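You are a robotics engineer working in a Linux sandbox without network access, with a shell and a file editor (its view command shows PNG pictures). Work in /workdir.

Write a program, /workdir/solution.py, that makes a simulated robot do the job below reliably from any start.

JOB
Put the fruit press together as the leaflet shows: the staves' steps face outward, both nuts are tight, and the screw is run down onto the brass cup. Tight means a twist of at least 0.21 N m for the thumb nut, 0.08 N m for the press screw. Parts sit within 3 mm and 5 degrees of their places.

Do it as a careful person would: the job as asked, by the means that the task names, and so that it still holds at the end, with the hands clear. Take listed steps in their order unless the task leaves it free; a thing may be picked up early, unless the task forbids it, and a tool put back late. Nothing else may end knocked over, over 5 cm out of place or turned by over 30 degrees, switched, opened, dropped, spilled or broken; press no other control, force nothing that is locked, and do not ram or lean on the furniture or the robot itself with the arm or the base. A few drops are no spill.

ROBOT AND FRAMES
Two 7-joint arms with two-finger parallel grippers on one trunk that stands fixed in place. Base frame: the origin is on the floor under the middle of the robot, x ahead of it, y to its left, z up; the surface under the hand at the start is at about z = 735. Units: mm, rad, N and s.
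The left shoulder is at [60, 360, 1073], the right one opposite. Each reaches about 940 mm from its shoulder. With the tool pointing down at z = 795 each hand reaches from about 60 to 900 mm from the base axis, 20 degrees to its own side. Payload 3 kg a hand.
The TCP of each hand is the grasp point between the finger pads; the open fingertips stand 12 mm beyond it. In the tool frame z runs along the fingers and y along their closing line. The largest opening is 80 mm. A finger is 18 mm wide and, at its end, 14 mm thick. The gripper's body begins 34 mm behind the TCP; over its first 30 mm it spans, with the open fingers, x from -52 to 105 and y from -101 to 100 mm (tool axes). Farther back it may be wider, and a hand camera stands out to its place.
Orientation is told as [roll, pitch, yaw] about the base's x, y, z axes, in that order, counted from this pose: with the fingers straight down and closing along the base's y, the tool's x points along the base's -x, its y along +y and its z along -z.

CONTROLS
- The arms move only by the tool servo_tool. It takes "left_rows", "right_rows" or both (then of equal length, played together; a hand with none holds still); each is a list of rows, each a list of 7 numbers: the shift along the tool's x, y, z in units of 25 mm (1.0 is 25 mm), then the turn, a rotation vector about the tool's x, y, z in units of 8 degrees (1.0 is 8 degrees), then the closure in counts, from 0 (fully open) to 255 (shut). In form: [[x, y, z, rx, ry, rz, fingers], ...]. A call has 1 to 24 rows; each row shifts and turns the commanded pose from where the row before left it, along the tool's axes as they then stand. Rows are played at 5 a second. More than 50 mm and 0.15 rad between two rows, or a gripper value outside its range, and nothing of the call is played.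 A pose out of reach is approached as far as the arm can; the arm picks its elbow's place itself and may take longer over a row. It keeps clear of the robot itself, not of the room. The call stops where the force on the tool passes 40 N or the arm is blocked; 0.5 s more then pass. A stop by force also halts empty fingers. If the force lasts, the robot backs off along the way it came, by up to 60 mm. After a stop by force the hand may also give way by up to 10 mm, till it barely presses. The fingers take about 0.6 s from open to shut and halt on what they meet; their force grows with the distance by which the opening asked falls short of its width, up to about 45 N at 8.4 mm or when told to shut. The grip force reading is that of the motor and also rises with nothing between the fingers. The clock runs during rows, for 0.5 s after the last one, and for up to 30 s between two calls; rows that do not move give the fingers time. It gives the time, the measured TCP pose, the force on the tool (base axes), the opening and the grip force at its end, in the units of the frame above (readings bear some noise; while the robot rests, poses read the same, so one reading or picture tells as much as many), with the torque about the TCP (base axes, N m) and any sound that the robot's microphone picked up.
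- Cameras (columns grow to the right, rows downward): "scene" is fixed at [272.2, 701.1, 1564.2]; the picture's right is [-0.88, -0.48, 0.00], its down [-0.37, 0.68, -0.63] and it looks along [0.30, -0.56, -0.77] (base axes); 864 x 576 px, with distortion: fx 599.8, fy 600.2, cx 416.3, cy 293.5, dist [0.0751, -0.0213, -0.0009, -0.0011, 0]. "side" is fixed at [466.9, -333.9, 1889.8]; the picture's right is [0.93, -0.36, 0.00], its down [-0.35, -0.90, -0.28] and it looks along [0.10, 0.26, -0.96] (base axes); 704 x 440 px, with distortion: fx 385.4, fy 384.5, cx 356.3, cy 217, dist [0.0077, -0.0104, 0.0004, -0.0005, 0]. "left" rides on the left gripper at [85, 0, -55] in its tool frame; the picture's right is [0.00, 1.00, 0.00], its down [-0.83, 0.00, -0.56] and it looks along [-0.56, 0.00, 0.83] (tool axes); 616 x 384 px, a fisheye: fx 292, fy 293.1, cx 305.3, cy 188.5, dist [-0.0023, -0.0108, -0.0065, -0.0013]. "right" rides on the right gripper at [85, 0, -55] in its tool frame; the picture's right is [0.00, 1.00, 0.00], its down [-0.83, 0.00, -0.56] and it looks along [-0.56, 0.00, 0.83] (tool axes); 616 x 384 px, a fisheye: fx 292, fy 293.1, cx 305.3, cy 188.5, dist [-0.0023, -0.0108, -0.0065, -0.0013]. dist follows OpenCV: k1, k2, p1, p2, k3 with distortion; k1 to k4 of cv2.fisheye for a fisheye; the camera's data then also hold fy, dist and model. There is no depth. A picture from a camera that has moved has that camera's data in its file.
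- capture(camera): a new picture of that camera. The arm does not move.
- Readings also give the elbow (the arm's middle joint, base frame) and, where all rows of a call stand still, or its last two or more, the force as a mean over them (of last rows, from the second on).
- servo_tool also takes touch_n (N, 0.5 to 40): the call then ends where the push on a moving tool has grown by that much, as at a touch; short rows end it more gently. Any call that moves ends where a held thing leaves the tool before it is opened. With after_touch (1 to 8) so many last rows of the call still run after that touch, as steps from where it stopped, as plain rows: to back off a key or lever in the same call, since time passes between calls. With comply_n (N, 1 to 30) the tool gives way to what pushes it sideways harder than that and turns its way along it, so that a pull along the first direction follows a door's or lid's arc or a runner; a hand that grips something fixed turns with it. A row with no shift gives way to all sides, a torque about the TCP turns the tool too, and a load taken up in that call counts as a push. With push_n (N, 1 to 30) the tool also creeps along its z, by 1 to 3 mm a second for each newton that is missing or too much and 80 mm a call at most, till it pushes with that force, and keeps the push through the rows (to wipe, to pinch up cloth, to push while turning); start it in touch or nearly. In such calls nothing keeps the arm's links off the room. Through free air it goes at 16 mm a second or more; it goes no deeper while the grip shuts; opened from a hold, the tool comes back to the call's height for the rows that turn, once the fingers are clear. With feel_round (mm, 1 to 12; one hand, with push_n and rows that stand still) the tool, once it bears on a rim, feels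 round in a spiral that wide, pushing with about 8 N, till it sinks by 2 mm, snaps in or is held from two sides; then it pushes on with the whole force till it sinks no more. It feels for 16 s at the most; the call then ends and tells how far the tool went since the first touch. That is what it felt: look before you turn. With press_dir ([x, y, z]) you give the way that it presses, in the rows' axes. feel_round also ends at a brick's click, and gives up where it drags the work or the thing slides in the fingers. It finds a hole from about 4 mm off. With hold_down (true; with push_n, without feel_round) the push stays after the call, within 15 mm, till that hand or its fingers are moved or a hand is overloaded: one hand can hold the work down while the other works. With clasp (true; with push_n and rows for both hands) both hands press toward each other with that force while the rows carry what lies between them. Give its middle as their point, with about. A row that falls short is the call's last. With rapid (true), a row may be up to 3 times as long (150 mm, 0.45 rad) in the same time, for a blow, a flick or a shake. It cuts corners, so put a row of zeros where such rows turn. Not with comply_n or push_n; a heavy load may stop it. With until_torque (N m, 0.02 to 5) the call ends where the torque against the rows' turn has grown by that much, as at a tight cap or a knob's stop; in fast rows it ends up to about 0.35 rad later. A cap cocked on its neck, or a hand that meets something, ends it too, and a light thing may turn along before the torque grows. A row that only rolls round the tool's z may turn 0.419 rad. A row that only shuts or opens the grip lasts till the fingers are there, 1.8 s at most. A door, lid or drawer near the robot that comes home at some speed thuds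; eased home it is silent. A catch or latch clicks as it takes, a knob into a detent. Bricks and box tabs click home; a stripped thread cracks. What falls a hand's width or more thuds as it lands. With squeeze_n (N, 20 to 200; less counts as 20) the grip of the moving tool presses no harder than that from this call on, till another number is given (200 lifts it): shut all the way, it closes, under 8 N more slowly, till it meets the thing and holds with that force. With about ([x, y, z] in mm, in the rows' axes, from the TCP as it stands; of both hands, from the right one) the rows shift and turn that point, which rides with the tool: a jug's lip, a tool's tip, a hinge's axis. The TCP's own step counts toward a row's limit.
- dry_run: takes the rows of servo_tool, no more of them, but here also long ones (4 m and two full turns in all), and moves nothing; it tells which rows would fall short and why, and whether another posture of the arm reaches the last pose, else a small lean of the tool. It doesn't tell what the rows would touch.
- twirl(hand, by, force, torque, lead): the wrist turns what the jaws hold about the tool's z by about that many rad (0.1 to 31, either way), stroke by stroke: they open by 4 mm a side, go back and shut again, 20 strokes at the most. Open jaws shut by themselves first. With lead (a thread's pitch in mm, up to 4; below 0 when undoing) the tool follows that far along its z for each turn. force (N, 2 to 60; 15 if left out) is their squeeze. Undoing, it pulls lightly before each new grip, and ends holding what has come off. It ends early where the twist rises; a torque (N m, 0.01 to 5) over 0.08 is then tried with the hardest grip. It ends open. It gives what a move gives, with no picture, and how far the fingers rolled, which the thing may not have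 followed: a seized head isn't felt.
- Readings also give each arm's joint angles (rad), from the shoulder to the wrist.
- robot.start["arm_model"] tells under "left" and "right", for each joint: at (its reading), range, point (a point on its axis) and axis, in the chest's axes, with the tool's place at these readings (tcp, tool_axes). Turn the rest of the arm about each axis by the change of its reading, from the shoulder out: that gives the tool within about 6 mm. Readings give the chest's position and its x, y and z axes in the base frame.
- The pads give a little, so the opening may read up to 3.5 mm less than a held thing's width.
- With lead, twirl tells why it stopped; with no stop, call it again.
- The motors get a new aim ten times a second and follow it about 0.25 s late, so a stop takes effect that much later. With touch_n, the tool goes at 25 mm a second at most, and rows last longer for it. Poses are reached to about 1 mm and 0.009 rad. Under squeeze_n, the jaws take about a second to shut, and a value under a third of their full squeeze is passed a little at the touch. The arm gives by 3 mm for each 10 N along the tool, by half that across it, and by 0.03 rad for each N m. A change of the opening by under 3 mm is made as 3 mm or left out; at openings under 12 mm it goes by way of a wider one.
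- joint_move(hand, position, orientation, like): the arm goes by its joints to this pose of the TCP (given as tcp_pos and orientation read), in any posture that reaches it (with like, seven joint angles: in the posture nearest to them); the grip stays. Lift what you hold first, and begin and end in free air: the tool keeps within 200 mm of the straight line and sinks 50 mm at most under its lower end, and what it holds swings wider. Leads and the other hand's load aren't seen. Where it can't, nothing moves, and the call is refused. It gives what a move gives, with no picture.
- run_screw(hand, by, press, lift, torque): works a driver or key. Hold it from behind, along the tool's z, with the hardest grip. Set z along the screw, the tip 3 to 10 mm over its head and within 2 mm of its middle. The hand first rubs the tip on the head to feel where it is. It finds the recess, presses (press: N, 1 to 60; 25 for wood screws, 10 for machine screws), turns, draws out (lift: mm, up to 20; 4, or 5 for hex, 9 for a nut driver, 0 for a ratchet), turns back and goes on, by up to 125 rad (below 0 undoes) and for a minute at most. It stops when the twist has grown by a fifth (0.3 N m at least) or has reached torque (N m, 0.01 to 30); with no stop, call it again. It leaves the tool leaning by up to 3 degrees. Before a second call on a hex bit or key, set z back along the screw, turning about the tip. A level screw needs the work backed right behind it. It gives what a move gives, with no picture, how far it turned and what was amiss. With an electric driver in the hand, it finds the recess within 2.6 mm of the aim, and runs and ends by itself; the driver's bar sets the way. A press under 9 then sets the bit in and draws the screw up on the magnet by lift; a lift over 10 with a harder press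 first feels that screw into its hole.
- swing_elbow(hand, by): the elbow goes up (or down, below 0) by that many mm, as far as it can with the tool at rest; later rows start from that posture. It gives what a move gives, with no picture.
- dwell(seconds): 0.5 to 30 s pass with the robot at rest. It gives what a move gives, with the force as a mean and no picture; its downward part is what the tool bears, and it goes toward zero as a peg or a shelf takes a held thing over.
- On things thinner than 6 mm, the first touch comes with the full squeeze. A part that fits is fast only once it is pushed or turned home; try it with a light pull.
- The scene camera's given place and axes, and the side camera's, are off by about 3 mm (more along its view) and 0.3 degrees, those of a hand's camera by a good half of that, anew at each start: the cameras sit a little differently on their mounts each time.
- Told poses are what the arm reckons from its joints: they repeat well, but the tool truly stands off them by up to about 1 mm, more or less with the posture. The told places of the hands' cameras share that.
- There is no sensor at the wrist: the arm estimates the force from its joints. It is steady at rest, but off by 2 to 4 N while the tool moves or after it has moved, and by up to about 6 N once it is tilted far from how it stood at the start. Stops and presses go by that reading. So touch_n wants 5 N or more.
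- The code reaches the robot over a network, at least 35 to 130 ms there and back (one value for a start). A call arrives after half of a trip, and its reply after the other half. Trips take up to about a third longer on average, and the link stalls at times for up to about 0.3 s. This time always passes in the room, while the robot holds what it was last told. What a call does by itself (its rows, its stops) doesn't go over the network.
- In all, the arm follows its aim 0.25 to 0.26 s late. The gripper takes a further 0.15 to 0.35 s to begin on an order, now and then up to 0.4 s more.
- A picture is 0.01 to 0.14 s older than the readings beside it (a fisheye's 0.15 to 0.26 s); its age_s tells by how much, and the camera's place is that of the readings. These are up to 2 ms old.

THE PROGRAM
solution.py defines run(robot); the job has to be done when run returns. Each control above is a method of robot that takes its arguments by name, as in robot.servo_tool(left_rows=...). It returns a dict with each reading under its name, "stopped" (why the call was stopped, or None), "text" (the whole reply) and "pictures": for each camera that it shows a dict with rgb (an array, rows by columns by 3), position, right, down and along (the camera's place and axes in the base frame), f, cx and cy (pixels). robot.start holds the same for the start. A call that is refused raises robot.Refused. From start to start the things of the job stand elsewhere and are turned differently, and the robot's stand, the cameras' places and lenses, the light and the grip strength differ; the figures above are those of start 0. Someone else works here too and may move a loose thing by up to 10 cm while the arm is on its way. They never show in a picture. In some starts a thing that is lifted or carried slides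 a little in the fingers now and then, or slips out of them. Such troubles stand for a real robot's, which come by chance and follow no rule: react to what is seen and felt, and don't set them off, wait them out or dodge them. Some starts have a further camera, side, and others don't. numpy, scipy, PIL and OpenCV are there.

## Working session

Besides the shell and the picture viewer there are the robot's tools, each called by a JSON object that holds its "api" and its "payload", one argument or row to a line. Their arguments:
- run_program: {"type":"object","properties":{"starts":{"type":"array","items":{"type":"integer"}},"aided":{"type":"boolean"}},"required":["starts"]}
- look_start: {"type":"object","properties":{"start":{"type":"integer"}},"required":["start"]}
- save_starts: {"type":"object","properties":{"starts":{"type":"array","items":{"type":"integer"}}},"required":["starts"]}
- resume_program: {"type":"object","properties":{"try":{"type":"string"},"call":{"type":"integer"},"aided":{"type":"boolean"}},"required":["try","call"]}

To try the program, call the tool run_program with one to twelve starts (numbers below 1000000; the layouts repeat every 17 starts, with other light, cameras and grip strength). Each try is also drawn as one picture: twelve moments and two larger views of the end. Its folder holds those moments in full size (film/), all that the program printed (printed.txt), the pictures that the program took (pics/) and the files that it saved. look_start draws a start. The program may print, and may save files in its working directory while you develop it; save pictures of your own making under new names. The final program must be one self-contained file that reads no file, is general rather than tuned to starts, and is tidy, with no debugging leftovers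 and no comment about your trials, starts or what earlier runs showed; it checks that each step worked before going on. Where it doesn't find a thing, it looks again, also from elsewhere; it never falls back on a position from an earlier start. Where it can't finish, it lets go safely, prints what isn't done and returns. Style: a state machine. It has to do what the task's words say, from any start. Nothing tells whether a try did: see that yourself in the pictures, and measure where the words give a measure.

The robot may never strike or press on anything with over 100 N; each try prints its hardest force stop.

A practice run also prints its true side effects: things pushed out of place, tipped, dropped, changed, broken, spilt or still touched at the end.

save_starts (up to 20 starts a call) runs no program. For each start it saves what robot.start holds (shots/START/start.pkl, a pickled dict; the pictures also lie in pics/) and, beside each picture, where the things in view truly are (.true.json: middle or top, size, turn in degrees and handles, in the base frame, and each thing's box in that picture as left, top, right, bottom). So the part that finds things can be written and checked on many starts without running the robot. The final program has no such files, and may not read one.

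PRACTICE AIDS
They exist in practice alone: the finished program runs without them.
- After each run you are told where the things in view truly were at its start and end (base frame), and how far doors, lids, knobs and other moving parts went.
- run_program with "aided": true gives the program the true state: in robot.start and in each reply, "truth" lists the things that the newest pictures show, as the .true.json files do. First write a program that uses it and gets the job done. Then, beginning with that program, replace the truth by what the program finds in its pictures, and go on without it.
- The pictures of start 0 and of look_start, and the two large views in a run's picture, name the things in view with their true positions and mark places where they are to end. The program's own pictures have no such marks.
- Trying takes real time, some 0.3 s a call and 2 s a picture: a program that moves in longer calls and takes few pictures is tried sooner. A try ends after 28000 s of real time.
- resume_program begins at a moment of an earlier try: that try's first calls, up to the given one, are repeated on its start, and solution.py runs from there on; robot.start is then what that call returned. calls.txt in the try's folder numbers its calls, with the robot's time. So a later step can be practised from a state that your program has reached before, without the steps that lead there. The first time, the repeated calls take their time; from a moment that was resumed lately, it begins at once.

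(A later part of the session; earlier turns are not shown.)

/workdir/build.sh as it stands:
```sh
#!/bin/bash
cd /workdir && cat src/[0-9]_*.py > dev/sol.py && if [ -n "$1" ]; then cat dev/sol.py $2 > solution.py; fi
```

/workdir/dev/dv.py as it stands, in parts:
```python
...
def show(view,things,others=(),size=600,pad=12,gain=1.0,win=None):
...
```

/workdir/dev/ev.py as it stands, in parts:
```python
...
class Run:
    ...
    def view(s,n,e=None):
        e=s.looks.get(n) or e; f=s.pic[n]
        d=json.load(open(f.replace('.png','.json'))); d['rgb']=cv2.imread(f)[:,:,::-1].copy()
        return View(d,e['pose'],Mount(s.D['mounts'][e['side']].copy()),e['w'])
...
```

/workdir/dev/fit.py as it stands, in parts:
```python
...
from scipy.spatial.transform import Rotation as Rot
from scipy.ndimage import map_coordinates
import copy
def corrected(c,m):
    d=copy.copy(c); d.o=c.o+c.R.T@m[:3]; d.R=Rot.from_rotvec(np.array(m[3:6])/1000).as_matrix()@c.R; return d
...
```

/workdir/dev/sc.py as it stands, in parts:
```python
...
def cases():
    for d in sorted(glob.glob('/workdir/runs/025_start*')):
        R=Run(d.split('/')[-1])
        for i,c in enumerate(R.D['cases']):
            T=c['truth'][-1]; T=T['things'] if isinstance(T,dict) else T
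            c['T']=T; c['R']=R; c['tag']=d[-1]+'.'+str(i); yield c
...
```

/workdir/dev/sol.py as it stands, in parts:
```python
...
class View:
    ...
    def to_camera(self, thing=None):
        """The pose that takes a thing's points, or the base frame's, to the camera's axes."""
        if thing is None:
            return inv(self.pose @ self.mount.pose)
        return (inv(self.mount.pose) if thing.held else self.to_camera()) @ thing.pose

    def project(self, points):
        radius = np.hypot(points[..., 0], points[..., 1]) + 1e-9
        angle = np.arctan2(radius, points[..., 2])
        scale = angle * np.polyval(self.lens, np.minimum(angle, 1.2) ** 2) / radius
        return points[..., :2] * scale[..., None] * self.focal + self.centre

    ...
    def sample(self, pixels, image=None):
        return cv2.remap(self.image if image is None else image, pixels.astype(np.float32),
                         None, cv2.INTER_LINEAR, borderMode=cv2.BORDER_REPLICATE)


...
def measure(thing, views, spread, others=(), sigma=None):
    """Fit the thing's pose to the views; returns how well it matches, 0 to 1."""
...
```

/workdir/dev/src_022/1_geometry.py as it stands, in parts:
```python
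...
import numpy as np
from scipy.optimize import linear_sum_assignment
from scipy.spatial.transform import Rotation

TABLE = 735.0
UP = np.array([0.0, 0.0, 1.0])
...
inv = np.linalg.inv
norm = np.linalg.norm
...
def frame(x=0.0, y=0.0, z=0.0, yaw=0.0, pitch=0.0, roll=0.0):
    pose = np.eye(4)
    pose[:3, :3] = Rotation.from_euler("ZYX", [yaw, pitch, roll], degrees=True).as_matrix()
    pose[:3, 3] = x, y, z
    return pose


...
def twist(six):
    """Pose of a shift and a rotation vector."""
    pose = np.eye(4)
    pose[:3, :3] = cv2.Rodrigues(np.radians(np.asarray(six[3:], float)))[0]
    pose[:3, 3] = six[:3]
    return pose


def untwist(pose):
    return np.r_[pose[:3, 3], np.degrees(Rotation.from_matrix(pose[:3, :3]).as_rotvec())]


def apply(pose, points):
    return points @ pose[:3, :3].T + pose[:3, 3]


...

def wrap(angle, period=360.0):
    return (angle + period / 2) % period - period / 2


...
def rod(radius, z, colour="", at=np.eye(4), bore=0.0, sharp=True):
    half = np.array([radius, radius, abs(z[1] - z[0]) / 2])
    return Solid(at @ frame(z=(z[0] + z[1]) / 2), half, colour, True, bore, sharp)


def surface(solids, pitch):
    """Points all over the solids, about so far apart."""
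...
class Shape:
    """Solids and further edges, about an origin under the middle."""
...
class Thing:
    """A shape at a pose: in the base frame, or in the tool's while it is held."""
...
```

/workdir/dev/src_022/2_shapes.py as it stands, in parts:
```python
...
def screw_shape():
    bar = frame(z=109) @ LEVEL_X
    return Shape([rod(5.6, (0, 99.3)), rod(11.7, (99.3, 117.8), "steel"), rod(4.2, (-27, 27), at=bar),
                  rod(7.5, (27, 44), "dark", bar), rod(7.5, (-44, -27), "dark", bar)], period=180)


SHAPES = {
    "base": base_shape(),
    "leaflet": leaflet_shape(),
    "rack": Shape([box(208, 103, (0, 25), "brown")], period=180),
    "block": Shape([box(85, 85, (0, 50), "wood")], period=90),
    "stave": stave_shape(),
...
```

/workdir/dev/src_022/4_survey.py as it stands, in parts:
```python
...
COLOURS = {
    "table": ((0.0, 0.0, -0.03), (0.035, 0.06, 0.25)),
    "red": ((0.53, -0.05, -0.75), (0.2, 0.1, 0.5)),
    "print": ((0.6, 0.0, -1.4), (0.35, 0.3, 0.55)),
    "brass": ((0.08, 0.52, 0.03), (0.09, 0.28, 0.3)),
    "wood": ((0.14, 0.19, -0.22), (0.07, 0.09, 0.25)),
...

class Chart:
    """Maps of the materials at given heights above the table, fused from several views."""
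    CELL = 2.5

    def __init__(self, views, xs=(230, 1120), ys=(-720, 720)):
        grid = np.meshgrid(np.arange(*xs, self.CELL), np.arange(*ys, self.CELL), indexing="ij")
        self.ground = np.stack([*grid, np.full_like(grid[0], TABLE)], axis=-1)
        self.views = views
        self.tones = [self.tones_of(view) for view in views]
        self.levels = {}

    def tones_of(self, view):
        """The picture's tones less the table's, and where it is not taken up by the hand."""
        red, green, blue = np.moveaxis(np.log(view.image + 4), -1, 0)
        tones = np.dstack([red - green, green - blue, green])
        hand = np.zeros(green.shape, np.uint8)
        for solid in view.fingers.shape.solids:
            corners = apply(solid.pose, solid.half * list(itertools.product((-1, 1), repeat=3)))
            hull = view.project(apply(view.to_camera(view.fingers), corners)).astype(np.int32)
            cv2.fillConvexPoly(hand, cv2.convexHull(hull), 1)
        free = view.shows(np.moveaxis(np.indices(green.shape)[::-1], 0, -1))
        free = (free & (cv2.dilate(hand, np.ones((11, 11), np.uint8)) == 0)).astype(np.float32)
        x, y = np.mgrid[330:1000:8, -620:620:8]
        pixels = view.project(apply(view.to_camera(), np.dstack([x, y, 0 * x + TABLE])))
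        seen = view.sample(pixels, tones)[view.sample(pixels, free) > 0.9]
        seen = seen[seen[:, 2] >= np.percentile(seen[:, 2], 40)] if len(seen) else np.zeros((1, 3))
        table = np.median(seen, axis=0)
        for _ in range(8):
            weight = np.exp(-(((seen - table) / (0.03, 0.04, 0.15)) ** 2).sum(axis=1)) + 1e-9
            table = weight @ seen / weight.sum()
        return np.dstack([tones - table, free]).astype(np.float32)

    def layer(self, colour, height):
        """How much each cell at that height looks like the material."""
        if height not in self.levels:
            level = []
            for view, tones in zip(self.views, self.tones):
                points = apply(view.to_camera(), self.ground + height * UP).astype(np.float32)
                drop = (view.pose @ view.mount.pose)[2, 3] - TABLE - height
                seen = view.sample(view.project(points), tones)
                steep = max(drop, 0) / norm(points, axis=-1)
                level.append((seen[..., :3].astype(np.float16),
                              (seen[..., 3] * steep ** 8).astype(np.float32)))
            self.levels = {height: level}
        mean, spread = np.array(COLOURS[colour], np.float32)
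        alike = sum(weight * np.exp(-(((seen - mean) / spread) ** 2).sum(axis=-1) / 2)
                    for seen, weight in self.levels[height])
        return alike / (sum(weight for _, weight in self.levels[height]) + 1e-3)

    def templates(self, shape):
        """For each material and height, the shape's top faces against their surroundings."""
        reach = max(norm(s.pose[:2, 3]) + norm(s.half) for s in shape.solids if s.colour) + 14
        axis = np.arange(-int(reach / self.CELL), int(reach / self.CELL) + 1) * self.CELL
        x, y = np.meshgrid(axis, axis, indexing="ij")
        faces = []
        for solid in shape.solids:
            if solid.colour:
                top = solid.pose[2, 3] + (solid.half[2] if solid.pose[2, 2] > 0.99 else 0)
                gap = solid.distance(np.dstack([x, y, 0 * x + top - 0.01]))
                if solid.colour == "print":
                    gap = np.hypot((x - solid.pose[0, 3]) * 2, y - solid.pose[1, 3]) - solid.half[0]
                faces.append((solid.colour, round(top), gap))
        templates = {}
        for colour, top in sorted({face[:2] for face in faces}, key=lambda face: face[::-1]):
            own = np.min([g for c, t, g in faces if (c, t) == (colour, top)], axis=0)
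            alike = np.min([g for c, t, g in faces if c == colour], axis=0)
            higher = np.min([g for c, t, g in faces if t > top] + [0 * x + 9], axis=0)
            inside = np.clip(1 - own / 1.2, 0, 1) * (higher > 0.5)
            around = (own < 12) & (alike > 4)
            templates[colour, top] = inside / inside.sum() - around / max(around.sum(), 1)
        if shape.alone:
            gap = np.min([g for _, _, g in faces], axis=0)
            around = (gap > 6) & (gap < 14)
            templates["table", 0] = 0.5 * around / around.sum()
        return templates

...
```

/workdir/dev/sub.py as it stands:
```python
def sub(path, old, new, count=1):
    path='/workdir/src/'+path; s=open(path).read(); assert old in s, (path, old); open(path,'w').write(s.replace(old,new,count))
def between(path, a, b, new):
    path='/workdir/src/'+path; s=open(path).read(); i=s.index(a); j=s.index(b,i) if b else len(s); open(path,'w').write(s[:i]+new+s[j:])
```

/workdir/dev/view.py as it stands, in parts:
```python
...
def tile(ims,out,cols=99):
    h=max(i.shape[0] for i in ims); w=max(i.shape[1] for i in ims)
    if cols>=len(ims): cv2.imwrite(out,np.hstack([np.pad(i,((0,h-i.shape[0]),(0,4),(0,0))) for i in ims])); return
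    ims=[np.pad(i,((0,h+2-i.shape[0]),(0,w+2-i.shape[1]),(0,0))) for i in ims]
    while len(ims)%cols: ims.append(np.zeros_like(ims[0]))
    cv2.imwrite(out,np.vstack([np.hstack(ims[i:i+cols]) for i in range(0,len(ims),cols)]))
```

View /workdir/out/a.png

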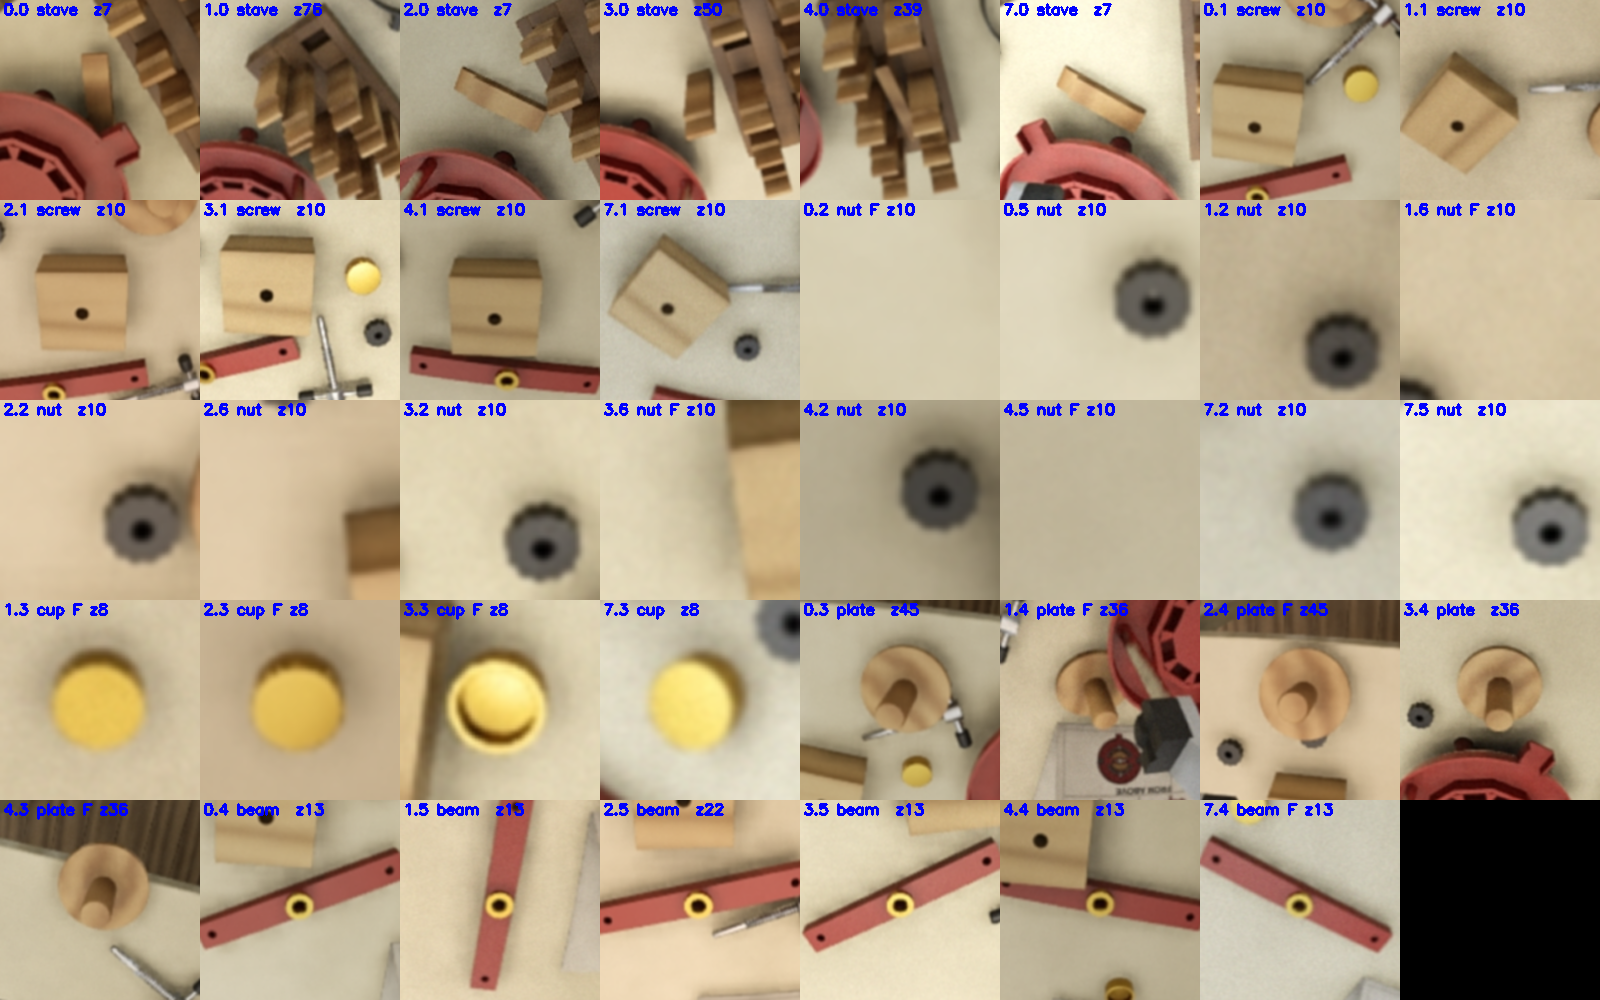

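```bash
cd /workdir/dev; cat > e1.py <<'EOF'
from sub import *
sub('1_geometry.py','from scipy.optimize import linear_sum_assignment\n','from scipy.ndimage import map_coordinates\nfrom scipy.optimize import linear_sum_assignment\n')
sub('1_geometry.py','''def wrap(angle''','''def lean(pose):
    """The angle between the pose's z and the vertical."""
    return math.degrees(math.acos(np.clip(pose[2, 2], -1, 1)))


def wrap(angle''')
between('4_survey.py','''    def __init__(self, views, xs''','''        free = view.shows''','''    def __init__(self, views, xs=(230, 1120), ys=(-720, 720), masked=()):
        grid = np.meshgrid(np.arange(*xs, self.CELL), np.arange(*ys, self.CELL), indexing="ij")
        self.ground = np.stack([*grid, np.full_like(grid[0], TABLE)], axis=-1)
        self.views = views
        self.tones = [self.tones_of(view, masked) for view in views]
        self.levels = {}

    def tones_of(self, view, masked):
        """The picture's tones less the table's, and where no hand or masked thing is seen."""
        red, green, blue = np.moveaxis(np.log(view.image + 4), -1, 0)
        tones = np.dstack([red - green, green - blue, green])
        cover = np.zeros(green.shape, np.uint8)
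        for thing in [view.fingers, *masked]:
            for solid in thing.shape.solids:
                hull = view.project(apply(view.to_camera(thing), surface([solid], 12)))
                cv2.polylines(cover, [hull := cv2.convexHull(hull.astype(np.int32))], True, 1,
                              11 if thing.held else 3)
                cv2.fillConvexPoly(cover, hull, 1)
''')
sub('4_survey.py','''        free = (free & (cv2.dilate(hand, np.ones((11, 11), np.uint8)) == 0)).astype(np.float32)''','''        free = (free & (cover == 0)).astype(np.float32)''')
open('/workdir/src/4_survey.py','w').write if False else None
s=open('/workdir/src/4_survey.py').read().rstrip('\n')+'''

    def tumbled(self, shape, count=12):
        """Unlike poses, at any height and lean, in which the shape fills space of its colours."""
        cores = {}
        for solid in shape.solids:
            if solid.colour:
                core = replace(solid, half=np.maximum(solid.half - 3.5, 0.1))
                cores.setdefault(solid.colour, []).extend(surface([core], 14))
        heights = np.arange(4, 125, 8)
        layers = [[self.layer(colour, height) for colour in cores] for height in heights]
        spaces = [np.dstack([layer - cv2.GaussianBlur(layer, (0, 0), 6) for layer in stack])
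                  for stack in zip(*layers)]
        origin, cell = self.ground[0, 0] + heights[0] * UP, np.array([self.CELL, self.CELL, 8])
        hull = surface(shape.solids, 100)

        def rate(turns, places):
            rating = 0
            for space, core in zip(spaces, cores.values()):
                points = places[:, None] + np.array(core) @ turns.inv().as_matrix()
                rating += map_coordinates(space, ((points - origin) / cell).T, order=1).mean(axis=0)
            lowest = places[:, 2] + (turns.as_matrix()[:, 2] @ hull.T).min(axis=1)
            return rating / len(spaces) - np.maximum(TABLE - lowest, 0) / 100

        random = np.random.default_rng(0)
        space, core = spaces[-1], np.array(list(cores.values())[-1])
        weight = np.maximum(space, 0).astype(float).ravel() ** 4 + 1e-12
        seeds = random.choice(space.size, 6000, p=weight / weight.sum())
        turns = Rotation.random(len(seeds), random)
        places = (origin + cell * np.transpose(np.unravel_index(seeds, space.shape))
                  - turns.apply(random.choice(core, len(seeds))))
        middle = hull.mean(axis=0)
        rating = rate(turns, places)
        for k, size in enumerate(np.geomspace(1, 0.15, 60)):
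            best = np.argsort(-rating)[:max(250, 1500 - 100 * k)]
            turns, places, rating = turns[best], places[best], rating[best]
            new_turns = Rotation.from_rotvec(random.normal(0, 0.2 * size, places.shape)) * turns
            new_places = (places + random.normal(0, 6 * size, places.shape)
                          + turns.apply(middle) - new_turns.apply(middle))
            new_rating = rate(new_turns, new_places)
            gain = new_rating > rating
            turns[gain], places[gain], rating[gain] = new_turns[gain], new_places[gain], new_rating[gain]
        poses = []
        for i in np.argsort(-rating):
            pose = twist([*places[i], *turns[i].as_rotvec(degrees=True)])
            gaps = [untwist(inv(pose) @ other) for other in poses]
            if len(poses) < count and all(norm(gap[:3]) + norm(gap[3:5]) > 25 for gap in gaps):
                poses.append(pose)
                self.ratings = getattr(self, "ratings", []) + [rating[i]]
        return poses


'''
open('/workdir/src/4_survey.py','w').write(s)
sub('2_shapes.py','''    return Shape([rod(5.6, (0, 99.3)), rod(11.7, (99.3, 117.8), "steel"), rod(4.2, (-27, 27), at=bar),
                  rod(7.5, (27, 44), "dark", bar), rod(7.5, (-44, -27), "dark", bar)], period=180)''','''    return Shape([rod(5.6, (0, 99.3), "steel"), rod(11.7, (99.3, 117.8), "steel"),
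                  rod(4.2, (-27, 27), at=bar), rod(7.5, (27, 44), "dark", bar),
                  rod(7.5, (-44, -27), "dark", bar)], period=180)''')
sub('4_survey.py','''            templates[colour, top] = inside / inside.sum() - around / max(around.sum(), 1)''','''            if inside.any():
                templates[colour, top] = inside / inside.sum() - around / max(around.sum(), 1)''')
EOF
python3 e1.py; cd ..; ./build.sh; cd dev; cat > tt.py <<'EOF'
from sc import *
import sys
def allcases():
    for c in cases():
        c['views']=[c['R'].view(n) for n in c['n']]; c['known']=[Thing(n,SHAPES[n],p) for n,p in c['things']]; yield c
    R=Run('022_start41'); e=[e for e in R.events if e['name']=='stave' and e['n'][0]==121][0]
    yield dict(name='stave',tag='41',views=[R.view(n) for n in (121,123,125)],known=[Thing(n,SHAPES[n],p) for n,p in e['things']],pose=e['before'],T=[dict(name='stave',centre=[431,293,774])],forced=False)
def truth_of(c):
    key={'cup':'thrust cup','plate':'pressing plate','beam':'press beam'}.get(c['name'],c['name'])
    known=[t.pose for t in c['known'] if t.name==c['name']]
    ts=[np.array(t['centre']) for t in c['T'] if key in t['name'] and all(norm(np.array(t['centre'][:2])-p[:2,3])>8 for p in known)]
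    return min(ts,key=lambda p:norm(p[:2]-c['pose'][:2,3])) if ts else np.zeros(3)
MID={'stave':50,'screw':60,'nut':8,'cup':8,'plate':36,'beam':13,'narrow hoop':8}
if __name__=='__main__':
  for c in allcases():
    if c['name'] not in sys.argv[1:]: continue
    sh=SHAPES[c['name']]; col={s.colour for s in sh.solids}-{''}; t0=time.process_time()
    ch=Chart(c['views'],*[(m-220,m+220) for m in c['pose'][:2,3]],masked=[t for t in c['known'] if col&{s.colour for s in t.shape.solids}])
    P=ch.tumbled(sh,6); print(c['tag'],c['name'],'truth',truth_of(c),'t %.1f'%(time.process_time()-t0))
    for p,r in list(zip(P,ch.ratings))[:4]: print('    %.2f'%r,apply(p,MID[c['name']]*UP).round(0),p[:3,2])
EOF
python3 tt.py stave screw
```

```text
0.0 stave truth [552.  -3. 742.] t 0.9
    0.43 [515.  11. 791.] [ 0.22  0.06 -0.97]
    0.40 [518.  22. 786.] [ 0.23 -0.28 -0.93]
    0.39 [515.  11. 791.] [ 0.37 -0.07 -0.93]
    0.35 [515.  12. 788.] [-0.22 -0.02  0.98]
0.1 screw truth [0. 0. 0.] t 1.1
    0.36 [ 569. -306.  750.] [-0.76  0.64  0.11]
    0.34 [ 527. -271.  806.] [ 0.11 -0.1  -0.99]
    0.31 [ 516. -286.  810.] [ 0.31  0.26 -0.91]
    0.31 [ 569. -307.  760.] [-0.72  0.67 -0.16]
1.0 stave truth [525.  -2. 811.] t 0.9
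    0.30 [530. -46. 785.] [-0.22  0.58  0.79]
    0.30 [521. -20. 821.] [ 0.14 -0.52 -0.84]
    0.30 [525. -33. 800.] [-0.14  0.55  0.83]
    0.27 [525. -16. 842.] [-0.02 -0.35 -0.94]
1.1 screw truth [0. 0. 0.] t 1.2
    0.46 [ 602. -444.  750.] [0.18 0.98 0.05]
    0.46 [ 596. -397.  803.] [ 0.26  0.01 -0.97]
    0.45 [ 600. -441.  757.] [ 0.29  0.95 -0.15]
    0.42 [ 593. -430.  784.] [ 0.36  0.7  -0.62]
2.0 stave truth [548.  41. 742.] t 0.9
    0.40 [543.  46. 767.] [-0.61 -0.68 -0.42]
    0.39 [551.  59. 787.] [ 0.21  0.07 -0.97]
    0.38 [535.  47. 781.] [ 0.6   0.33 -0.73]
    0.38 [514.  25. 788.] [ 0.02 -0.18 -0.98]
2.1 screw truth [0. 0. 0.] t 1.1
    0.31 [ 703. -305.  758.] [-0.33  0.94  0.1 ]
    0.28 [ 696. -249.  797.] [-0.02 -0.21 -0.98]
    0.27 [ 702. -259.  797.] [-0.11  0.01 -0.99]
    0.27 [ 686. -227.  786.] [ 0.19 -0.67 -0.72]
3.0 stave truth [624. 146. 785.] t 0.9
    0.20 [651. 149. 793.] [-0.54 -0.05  0.84]
    0.18 [631. 187. 841.] [ 0.01 -1.   -0.09]
    0.18 [711. 220. 782.] [ 0.7  -0.08 -0.71]
    0.17 [608. 136. 866.] [ 0.45  0.23 -0.86]
3.1 screw truth [0. 0. 0.] t 1.0
    0.33 [ 646. -247.  750.] [0.93 0.33 0.14]
    0.33 [ 668. -225.  789.] [ 0.62 -0.05 -0.78]
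    0.30 [ 672. -242.  789.] [ 0.54  0.29 -0.79]
    0.27 [ 658. -248.  771.] [ 0.82  0.4  -0.4 ]
4.0 stave truth [653. 205. 774.] t 0.9
    0.24 [647. 203. 776.] [-0.83  0.13  0.54]
    0.24 [603. 211. 825.] [ 0.43 -0.31 -0.85]
    0.23 [615. 207. 806.] [ 0.45 -0.24 -0.86]
    0.23 [620. 205. 795.] [ 0.55 -0.04 -0.84]
4.1 screw truth [0. 0. 0.] t 1.1
    0.47 [ 525. -219.  759.] [ 0.67  0.73 -0.1 ]
    0.43 [ 557. -187.  797.] [ 0.04  0.09 -1.  ]
    0.42 [ 550. -194.  796.] [ 0.18  0.23 -0.96]
    0.40 [ 526. -218.  761.] [0.7  0.71 0.12]
7.0 stave truth [453. 124. 742.] t 0.9
    0.41 [436. 128. 784.] [ 0.65  0.3  -0.7 ]
    0.40 [417. 115. 793.] [ 0.17 -0.21 -0.96]
    0.40 [433. 132. 801.] [ 0.55  0.19 -0.81]
    0.40 [444. 138. 790.] [ 0.27 -0.   -0.96]
7.1 screw truth [0. 0. 0.] t 1.1
    0.42 [ 485. -203.  748.] [-0.19  0.98  0.04]
    0.37 [ 460. -167.  817.] [ 0.29  0.18 -0.94]
    0.37 [ 474. -160.  799.] [ 0.04  0.1  -0.99]
    0.37 [ 486. -153.  800.] [-0.2  -0.06 -0.98]
41 stave truth [431 293 774] t 0.9
    0.38 [438. 287. 784.] [-0.78  0.6   0.17]
    0.36 [439. 285. 794.] [-0.77  0.62 -0.13]
    0.35 [408. 317. 823.] [-0.01 -0.1  -1.  ]
    0.35 [428. 298. 812.] [-0.51  0.34 -0.79]
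```

```bash
cd /workdir/dev; cat > e2.py <<'EOF'
from sub import *
sub('4_survey.py','''class Chart:''','''def likeness(tones, colour):
    mean, spread = np.array(COLOURS[colour], np.float32)
    return np.exp(-(((tones - mean) / spread) ** 2).sum(axis=-1) / 2)


class Chart:''')
between('4_survey.py','''        mean, spread = np.array(COLOURS[colour], np.float32)
        alike = sum(''','''        return alike / (sum''','''        alike = sum(weight * likeness(seen, colour) for seen, weight in self.levels[height])
''')
between('4_survey.py','''    def tumbled(self''',None,'''    def tumbled(self, shape, count=12):
        """Unlike poses, at any height and lean, in which the shape covers most of its colours."""
        solids = [solid for solid in shape.solids if solid.colour]
        cores = [surface([replace(s, half=np.maximum(s.half - 2.5, 0.1))], 14) for s in solids]
        hull = surface(shape.solids, 100)
        gains = {}
        for (view, tones), solid in itertools.product(zip(self.views, self.tones), solids):
            alike = np.sqrt(likeness(tones[..., :3], solid.colour)) * tones[..., 3]
            gains[view, solid.colour] = (alike - cv2.GaussianBlur(alike, (0, 0), 25) - 0.2) * tones[..., 3]

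        def rate(poses):
            lowest = (poses[:, 2, :3] @ hull.T).min(axis=1) + poses[:, 2, 3]
            rating = -50 * np.maximum(TABLE - lowest, 0)
            for view in self.views:
                seen = view.to_camera() @ poses
                for solid, core in zip(solids, cores):
                    points = core @ seen[:, :3, :3].swapaxes(1, 2) + seen[:, None, :3, 3]
                    ray = points.mean(axis=1, keepdims=True)
                    ray = (ray @ seen[:, :3, :3])[:, 0] @ solid.pose[:3, :3] / norm(ray, axis=2)
                    area = 4 * np.abs(ray) @ (solid.half.prod() / solid.half)
                    gain = view.sample(view.project(points), gains[view, solid.colour])
                    rating += area * gain.mean(axis=1) / len(self.views)
            return rating

        def jolts(count, shift, turn):
            moves = np.tile(np.eye(4), (count, 1, 1))
            moves[:, :3, :3] = Rotation.from_rotvec(random.normal(0, turn, (count, 3))).as_matrix()
            moves[:, :3, 3] = random.normal(0, shift, (count, 3))
            return moves @ inv(middle)

        random, middle = np.random.default_rng(0), frame(*hull.mean(axis=0))
        heights = np.arange(8, 100, 15)
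        weight = np.array([self.layer(solids[-1].colour, height) for height in heights], float)
        weight = np.maximum(weight - [cv2.GaussianBlur(w, (0, 0), 8) for w in weight], 1e-3) ** 3
        h, i, j = np.unravel_index(random.choice(weight.size, 8000, p=weight.ravel() / weight.sum()), weight.shape)
        poses = jolts(len(h), 0, 3) @ middle
        poses[:, :3, 3] = self.ground[i, j] + heights[h, None] * UP - poses[:, :3, :3] @ cores[-1].mean(axis=0)
        rating = rate(poses)
        for k, size in enumerate(np.geomspace(1, 0.15, 80)):
            best = np.argsort(-rating)[:max(250, 2000 - 100 * k)]
            poses, rating = poses[best], rating[best]
            tries = poses @ middle @ jolts(len(poses), 6 * size, 0.2 * size)
            rated = rate(tries)
            poses[rated > rating], rating = tries[rated > rating], np.maximum(rated, rating)
        unlike = []
        for pose, r in zip(poses[np.argsort(-rating)], -np.sort(-rating)):
            gaps = [untwist(inv(pose) @ other) for other in unlike]
            if len(unlike) < count and all(norm(gap[:3]) + norm(gap[3:5]) > 25 for gap in gaps):
                unlike.append(pose)
                self.ratings = getattr(self, "ratings", []) + [r]
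        return unlike


''')
sub('1_geometry.py','from scipy.ndimage import map_coordinates\n','')
EOF
python3 e2.py; cd ..; ./build.sh; cd dev; sed -i 's/%.2f.%r/%.0f'"'"'%r/; s/\[:4\]: print/[:3]: print/' tt.py; python3 tt.py stave screw
```

```text
0.0 stave truth [552.  -3. 742.] t 2.0
    399 [519.  25. 783.] [ 0.26 -0.46 -0.85]
    388 [519.  34. 782.] [ 0.25 -0.65 -0.72]
    382 [521.  28. 784.] [-0.2  -0.57 -0.79]
0.1 screw truth [0. 0. 0.] t 2.0
    447 [ 882. -186.  796.] [-0.54  0.28  0.79]
    435 [ 881. -183.  799.] [-0.35  0.57  0.75]
    434 [ 882. -179.  795.] [-0.36  0.38  0.85]
1.0 stave truth [525.  -2. 811.] t 1.9
    130 [542.  -1. 824.] [ 0.59  0.21 -0.78]
    127 [529. -19. 822.] [-0.08 -0.53 -0.84]
    120 [528. -11. 831.] [ 0.11 -0.58 -0.8 ]
1.1 screw truth [0. 0. 0.] t 2.2
    639 [ 600. -442.  753.] [0.23 0.97 0.03]
    568 [ 598. -440.  761.] [ 0.26  0.93 -0.27]
    488 [ 595. -439.  772.] [ 0.3   0.87 -0.38]
2.0 stave truth [548.  41. 742.] t 1.9
    957 [546.  41. 750.] [-0.79 -0.61 -0.  ]
    868 [547.  44. 756.] [-0.69 -0.67 -0.27]
    860 [552.  44. 751.] [0.79 0.61 0.1 ]
2.1 screw truth [0. 0. 0.] t 2.2
    489 [ 706. -307.  758.] [-0.33  0.94  0.04]
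    385 [ 836. -157.  837.] [ 0.64 -0.68 -0.36]
    385 [ 872. -181.  789.] [-0.51  0.21  0.84]
3.0 stave truth [624. 146. 785.] t 2.1
    144 [610. 166. 866.] [ 0.53 -0.48 -0.7 ]
    123 [708. 226. 774.] [ 0.81 -0.25 -0.53]
    121 [702. 210. 760.] [ 0.96  0.09 -0.26]
3.1 screw truth [0. 0. 0.] t 2.3
    310 [ 651. -245.  752.] [0.95 0.32 0.01]
    225 [ 677. -227.  792.] [ 0.46  0.03 -0.89]
    225 [ 694. -236.  796.] [ 0.14  0.14 -0.98]
4.0 stave truth [653. 205. 774.] t 1.7
    169 [650. 203. 778.] [-0.95  0.04  0.3 ]
    169 [634. 202. 787.] [ 0.97  0.18 -0.16]
    162 [677. 204. 767.] [-1.    0.05  0.07]
4.1 screw truth [0. 0. 0.] t 1.7
    536 [ 525. -221.  759.] [ 0.64  0.75 -0.19]
    440 [932. -59. 795.] [-0.81 -0.57 -0.16]
    424 [930. -70. 803.] [-0.91 -0.34 -0.23]
7.0 stave truth [453. 124. 742.] t 1.8
    755 [453. 127. 753.] [-0.72 -0.69 -0.11]
    745 [441. 128. 769.] [-0.46 -0.75 -0.48]
    657 [441. 119. 756.] [ 0.8   0.58 -0.16]
7.1 screw truth [0. 0. 0.] t 1.9
    534 [ 484. -200.  750.] [-0.15  0.99 -0.02]
    494 [ 483. -200.  755.] [-0.1   0.98 -0.16]
    367 [763. -35. 778.] [-0.22 -0.84  0.51]
41 stave truth [431 293 774] t 1.9
    330 [437. 291. 777.] [-0.77  0.54  0.34]
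    308 [502. 259. 757.] [-0.94  0.3  -0.16]
    299 [506. 259. 756.] [ 0.96 -0.26 -0.1 ]
```

```bash
cd /workdir/dev; cat > e3.py <<'EOF'
from sub import *
between('4_survey.py','''    def tumbled(self''',None,'''    def cover(self, shape):
        """A function that rates poses by how much of the shape's colours it covers in the views."""
        solids = [solid for solid in shape.solids if solid.colour]
        cores = [surface([replace(s, half=np.maximum(s.half - 2.5, 0.1))], 14) for s in solids]
        gains = {}
        for (view, tones), solid in itertools.product(zip(self.views, self.tones), solids):
            free = tones[..., 3]
            alike = np.sqrt(likeness(tones[..., :3], solid.colour)) * free
            gains[view, solid.colour] = (alike - cv2.GaussianBlur(alike, (0, 0), 25) - 0.2) * free

        def rate(poses):
            rating = 0
            for view, (solid, core) in itertools.product(self.views, zip(solids, cores)):
                seen = view.to_camera() @ poses
                points = core @ seen[:, :3, :3].swapaxes(1, 2) + seen[:, None, :3, 3]
                ray = points.mean(axis=1, keepdims=True)
                ray = (ray @ seen[:, :3, :3])[:, 0] @ solid.pose[:3, :3] / norm(ray, axis=2)
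                area = 4 * np.abs(ray) @ (solid.half.prod() / solid.half)
                gain = view.sample(view.project(points), gains[view, solid.colour])
                rating += area * gain.mean(axis=1)
            return rating

        return rate

    def tumbled(self, shape, count=12):
        """Guesses at the pose of a thing that may stand, lie or lean at any height."""
        cover, hull = self.cover(shape), surface(shape.solids, 100)
        main = [solid for solid in shape.solids if solid.colour][-1]

        def poses_of(states):
            """A state is the main solid's place, a heading, a lean and a turn about the axis."""
            poses = np.tile(np.eye(4), (len(states), 1, 1))
            poses[:, :3, :3] = Rotation.from_euler("ZYZ", states[:, 3:], degrees=True).as_matrix()
            poses[:, :3, 3] = states[:, :3] - poses[:, :3, :3] @ main.pose[:3, 3]
            return poses

        def rate(states):
            poses = poses_of(states)
            height = (poses[:, 2, :3] @ hull.T).min(axis=1) + poses[:, 2, 3] - TABLE
            askew = np.abs(np.sin(np.radians(2 * states[:, 4])))
            return cover(poses) * (1 - askew / 4) * np.interp(height, (-8, 0, 65, 120), (0, 1, 0.8, 0))

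        random = np.random.default_rng(0)
        heights = np.arange(8, 100, 15)
        odds = np.array([self.layer(main.colour, height) for height in heights], float)
        odds = np.maximum(odds - [cv2.GaussianBlur(layer, (0, 0), 8) for layer in odds], 1e-3) ** 3
        seeds = random.choice(odds.size, 8000, p=odds.ravel() / odds.sum())
        level, i, j = np.unravel_index(seeds, odds.shape)
        states = np.c_[self.ground[i, j] + heights[level, None] * UP, random.uniform(0, 360, len(i)),
                       random.choice((0, 90, 90, 180), len(i)), 90 * random.integers(4, size=len(i))]
        rating = rate(states)
        for k, size in enumerate(np.geomspace(1, 0.15, 60)):
            best = np.argsort(-rating)[:max(400, 2500 - 150 * k)]
            states, rating = states[best], rating[best]
            tries = states + size * random.normal(0, (6, 6, 6, 12, 8, 0), states.shape)
            rated = rate(tries)
            states[rated > rating], rating = tries[rated > rating], np.maximum(rated, rating)
        guesses = []
        for pose, r in zip(poses_of(states[np.argsort(-rating)]), -np.sort(-rating)):
            gaps = [untwist(inv(pose) @ other) for other in guesses]
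            if len(guesses) < count and all(norm(gap[:3]) + norm(gap[3:]) > 30 for gap in gaps):
                guesses.append(pose)
                self.ratings = getattr(self, "ratings", []) + [r]
        return guesses


''')
EOF
python3 e3.py; cd ..; ./build.sh; cd dev; cat > tt2.py <<'EOF'
from tt import *
ims=[]
def variants(t):
    mid=frame(*surface(t.shape.solids,100).mean(0)*UP) if t.name!='stave' else frame(z=50)
    turns=(0,90,180,270) if t.name=='stave' else (0,)
    return [t.pose@mid@frame(yaw=a,pitch=p)@inv(mid) for a in turns for p in (0,180)]
def best(t,views,spread,known,guesses):
    out=[]
    for t.pose in guesses: out.append((measure(t,views,spread,known),t.pose))
    out.sort(key=lambda e:-e[0]); t.pose=out[0][1]; return [round(o[0],2) for o in out]
for c in allcases():
    if c['name'] not in sys.argv[1:]: continue
    sh=SHAPES[c['name']]; col={s.colour for s in sh.solids}-{''}; t0=time.process_time()
    ch=Chart(c['views'],*[(m-220,m+220) for m in c['pose'][:2,3]],masked=[t for t in c['known'] if col&{s.colour for s in t.shape.solids}])
    P=ch.tumbled(sh,16); t=Thing(c['name'],sh,P[0])
    a=best(t,c['views'],(7,7,6,6,6,8),c['known'],P); b=best(t,c['views'],(7,7,5,3,3,5),c['known'],variants(t))
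    print(c['tag'],c['name'],'truth',truth_of(c),'t %.1f'%(time.process_time()-t0),apply(t.pose,MID[c['name']]*UP).round(0),t.pose[2,:3],a[:4],b[:4])
    ims.append(np.hstack([show(v,[t],c['known'],size=260,gain=1.3) for v in c['views'][:2]])); cv2.putText(ims[-1],f"{c['tag']} {b[0]}",(3,14),0,.5,(255,0,0),2)
ims+=[ims[0]*0]*(-len(ims)%3); cv2.imwrite('/workdir/out/a.png',np.vstack([np.hstack(ims[i:i+3]) for i in range(0,len(ims),3)]))
EOF
python3 tt2.py stave screw
```

```text
0.0 stave truth [552.  -3. 742.] t 7.6 [520.  26. 775.] [ 0.5  -0.2  -0.84] [0.31, 0.25, 0.22, 0.22] [0.32, 0.25, 0.24, 0.23]
0.1 screw truth [0. 0. 0.] t 5.5 [ 569. -306.  745.] [0.16 0.98 0.09] [0.62, 0.61, 0.46, 0.44] [0.62, 0.13]
1.0 stave truth [525.  -2. 811.] t 6.8 [529. -34. 786.] [-0.2   0.21 -0.96] [0.37, 0.31, 0.3, 0.29] [0.6, 0.59, 0.54, 0.41]
1.1 screw truth [0. 0. 0.] t 8.4 [ 603. -443.  741.] [-0.16  0.97  0.15] [0.5, 0.45, 0.45, 0.44] [0.52, 0.18]
2.0 stave truth [548.  41. 742.] t 8.1 [548.  41. 742.] [1.   0.01 0.04] [0.7, 0.66, 0.65, 0.63] [0.71, 0.63, 0.63, 0.53]
2.1 screw truth [0. 0. 0.] t 7.4 [ 712. -304.  744.] [-0.1  -0.99  0.06] [0.62, 0.61, 0.43, 0.41] [0.62, 0.18]
3.0 stave truth [624. 146. 785.] t 4.2 [724. 216. 750.] [0.99 0.06 0.14] [0.91, 0.87, 0.68, 0.66] [0.76, 0.61, 0.6, 0.51]
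3.1 screw truth [0. 0. 0.] t 7.8 [ 654. -244.  743.] [0.11 0.99 0.05] [0.64, 0.64, 0.5, 0.49] [0.65, 0.29]
4.0 stave truth [653. 205. 774.] t 5.8 [687. 209. 757.] [ 0.99  0.08 -0.1 ] [0.82, 0.67, 0.65, 0.51] [0.76, 0.66, 0.62, 0.59]
4.1 screw truth [0. 0. 0.] t 7.9 [ 526. -219.  748.] [-0.07 -1.   -0.01] [0.49, 0.49, 0.45, 0.44] [0.49, 0.16]
7.0 stave truth [453. 124. 742.] t 8.8 [453. 124. 741.] [ 1.   -0.01  0.  ] [0.76, 0.75, 0.68, 0.67] [0.76, 0.67, 0.64, 0.6]
7.1 screw truth [0. 0. 0.] t 8.5 [ 485. -203.  746.] [-0.16 -0.98  0.09] [0.54, 0.53, 0.5, 0.42] [0.54, 0.16]
41 stave truth [431 293 774] t 7.2 [430. 292. 774.] [0.07 1.   0.01] [0.61, 0.45, 0.44, 0.36] [0.57, 0.55, 0.53, 0.47]
```

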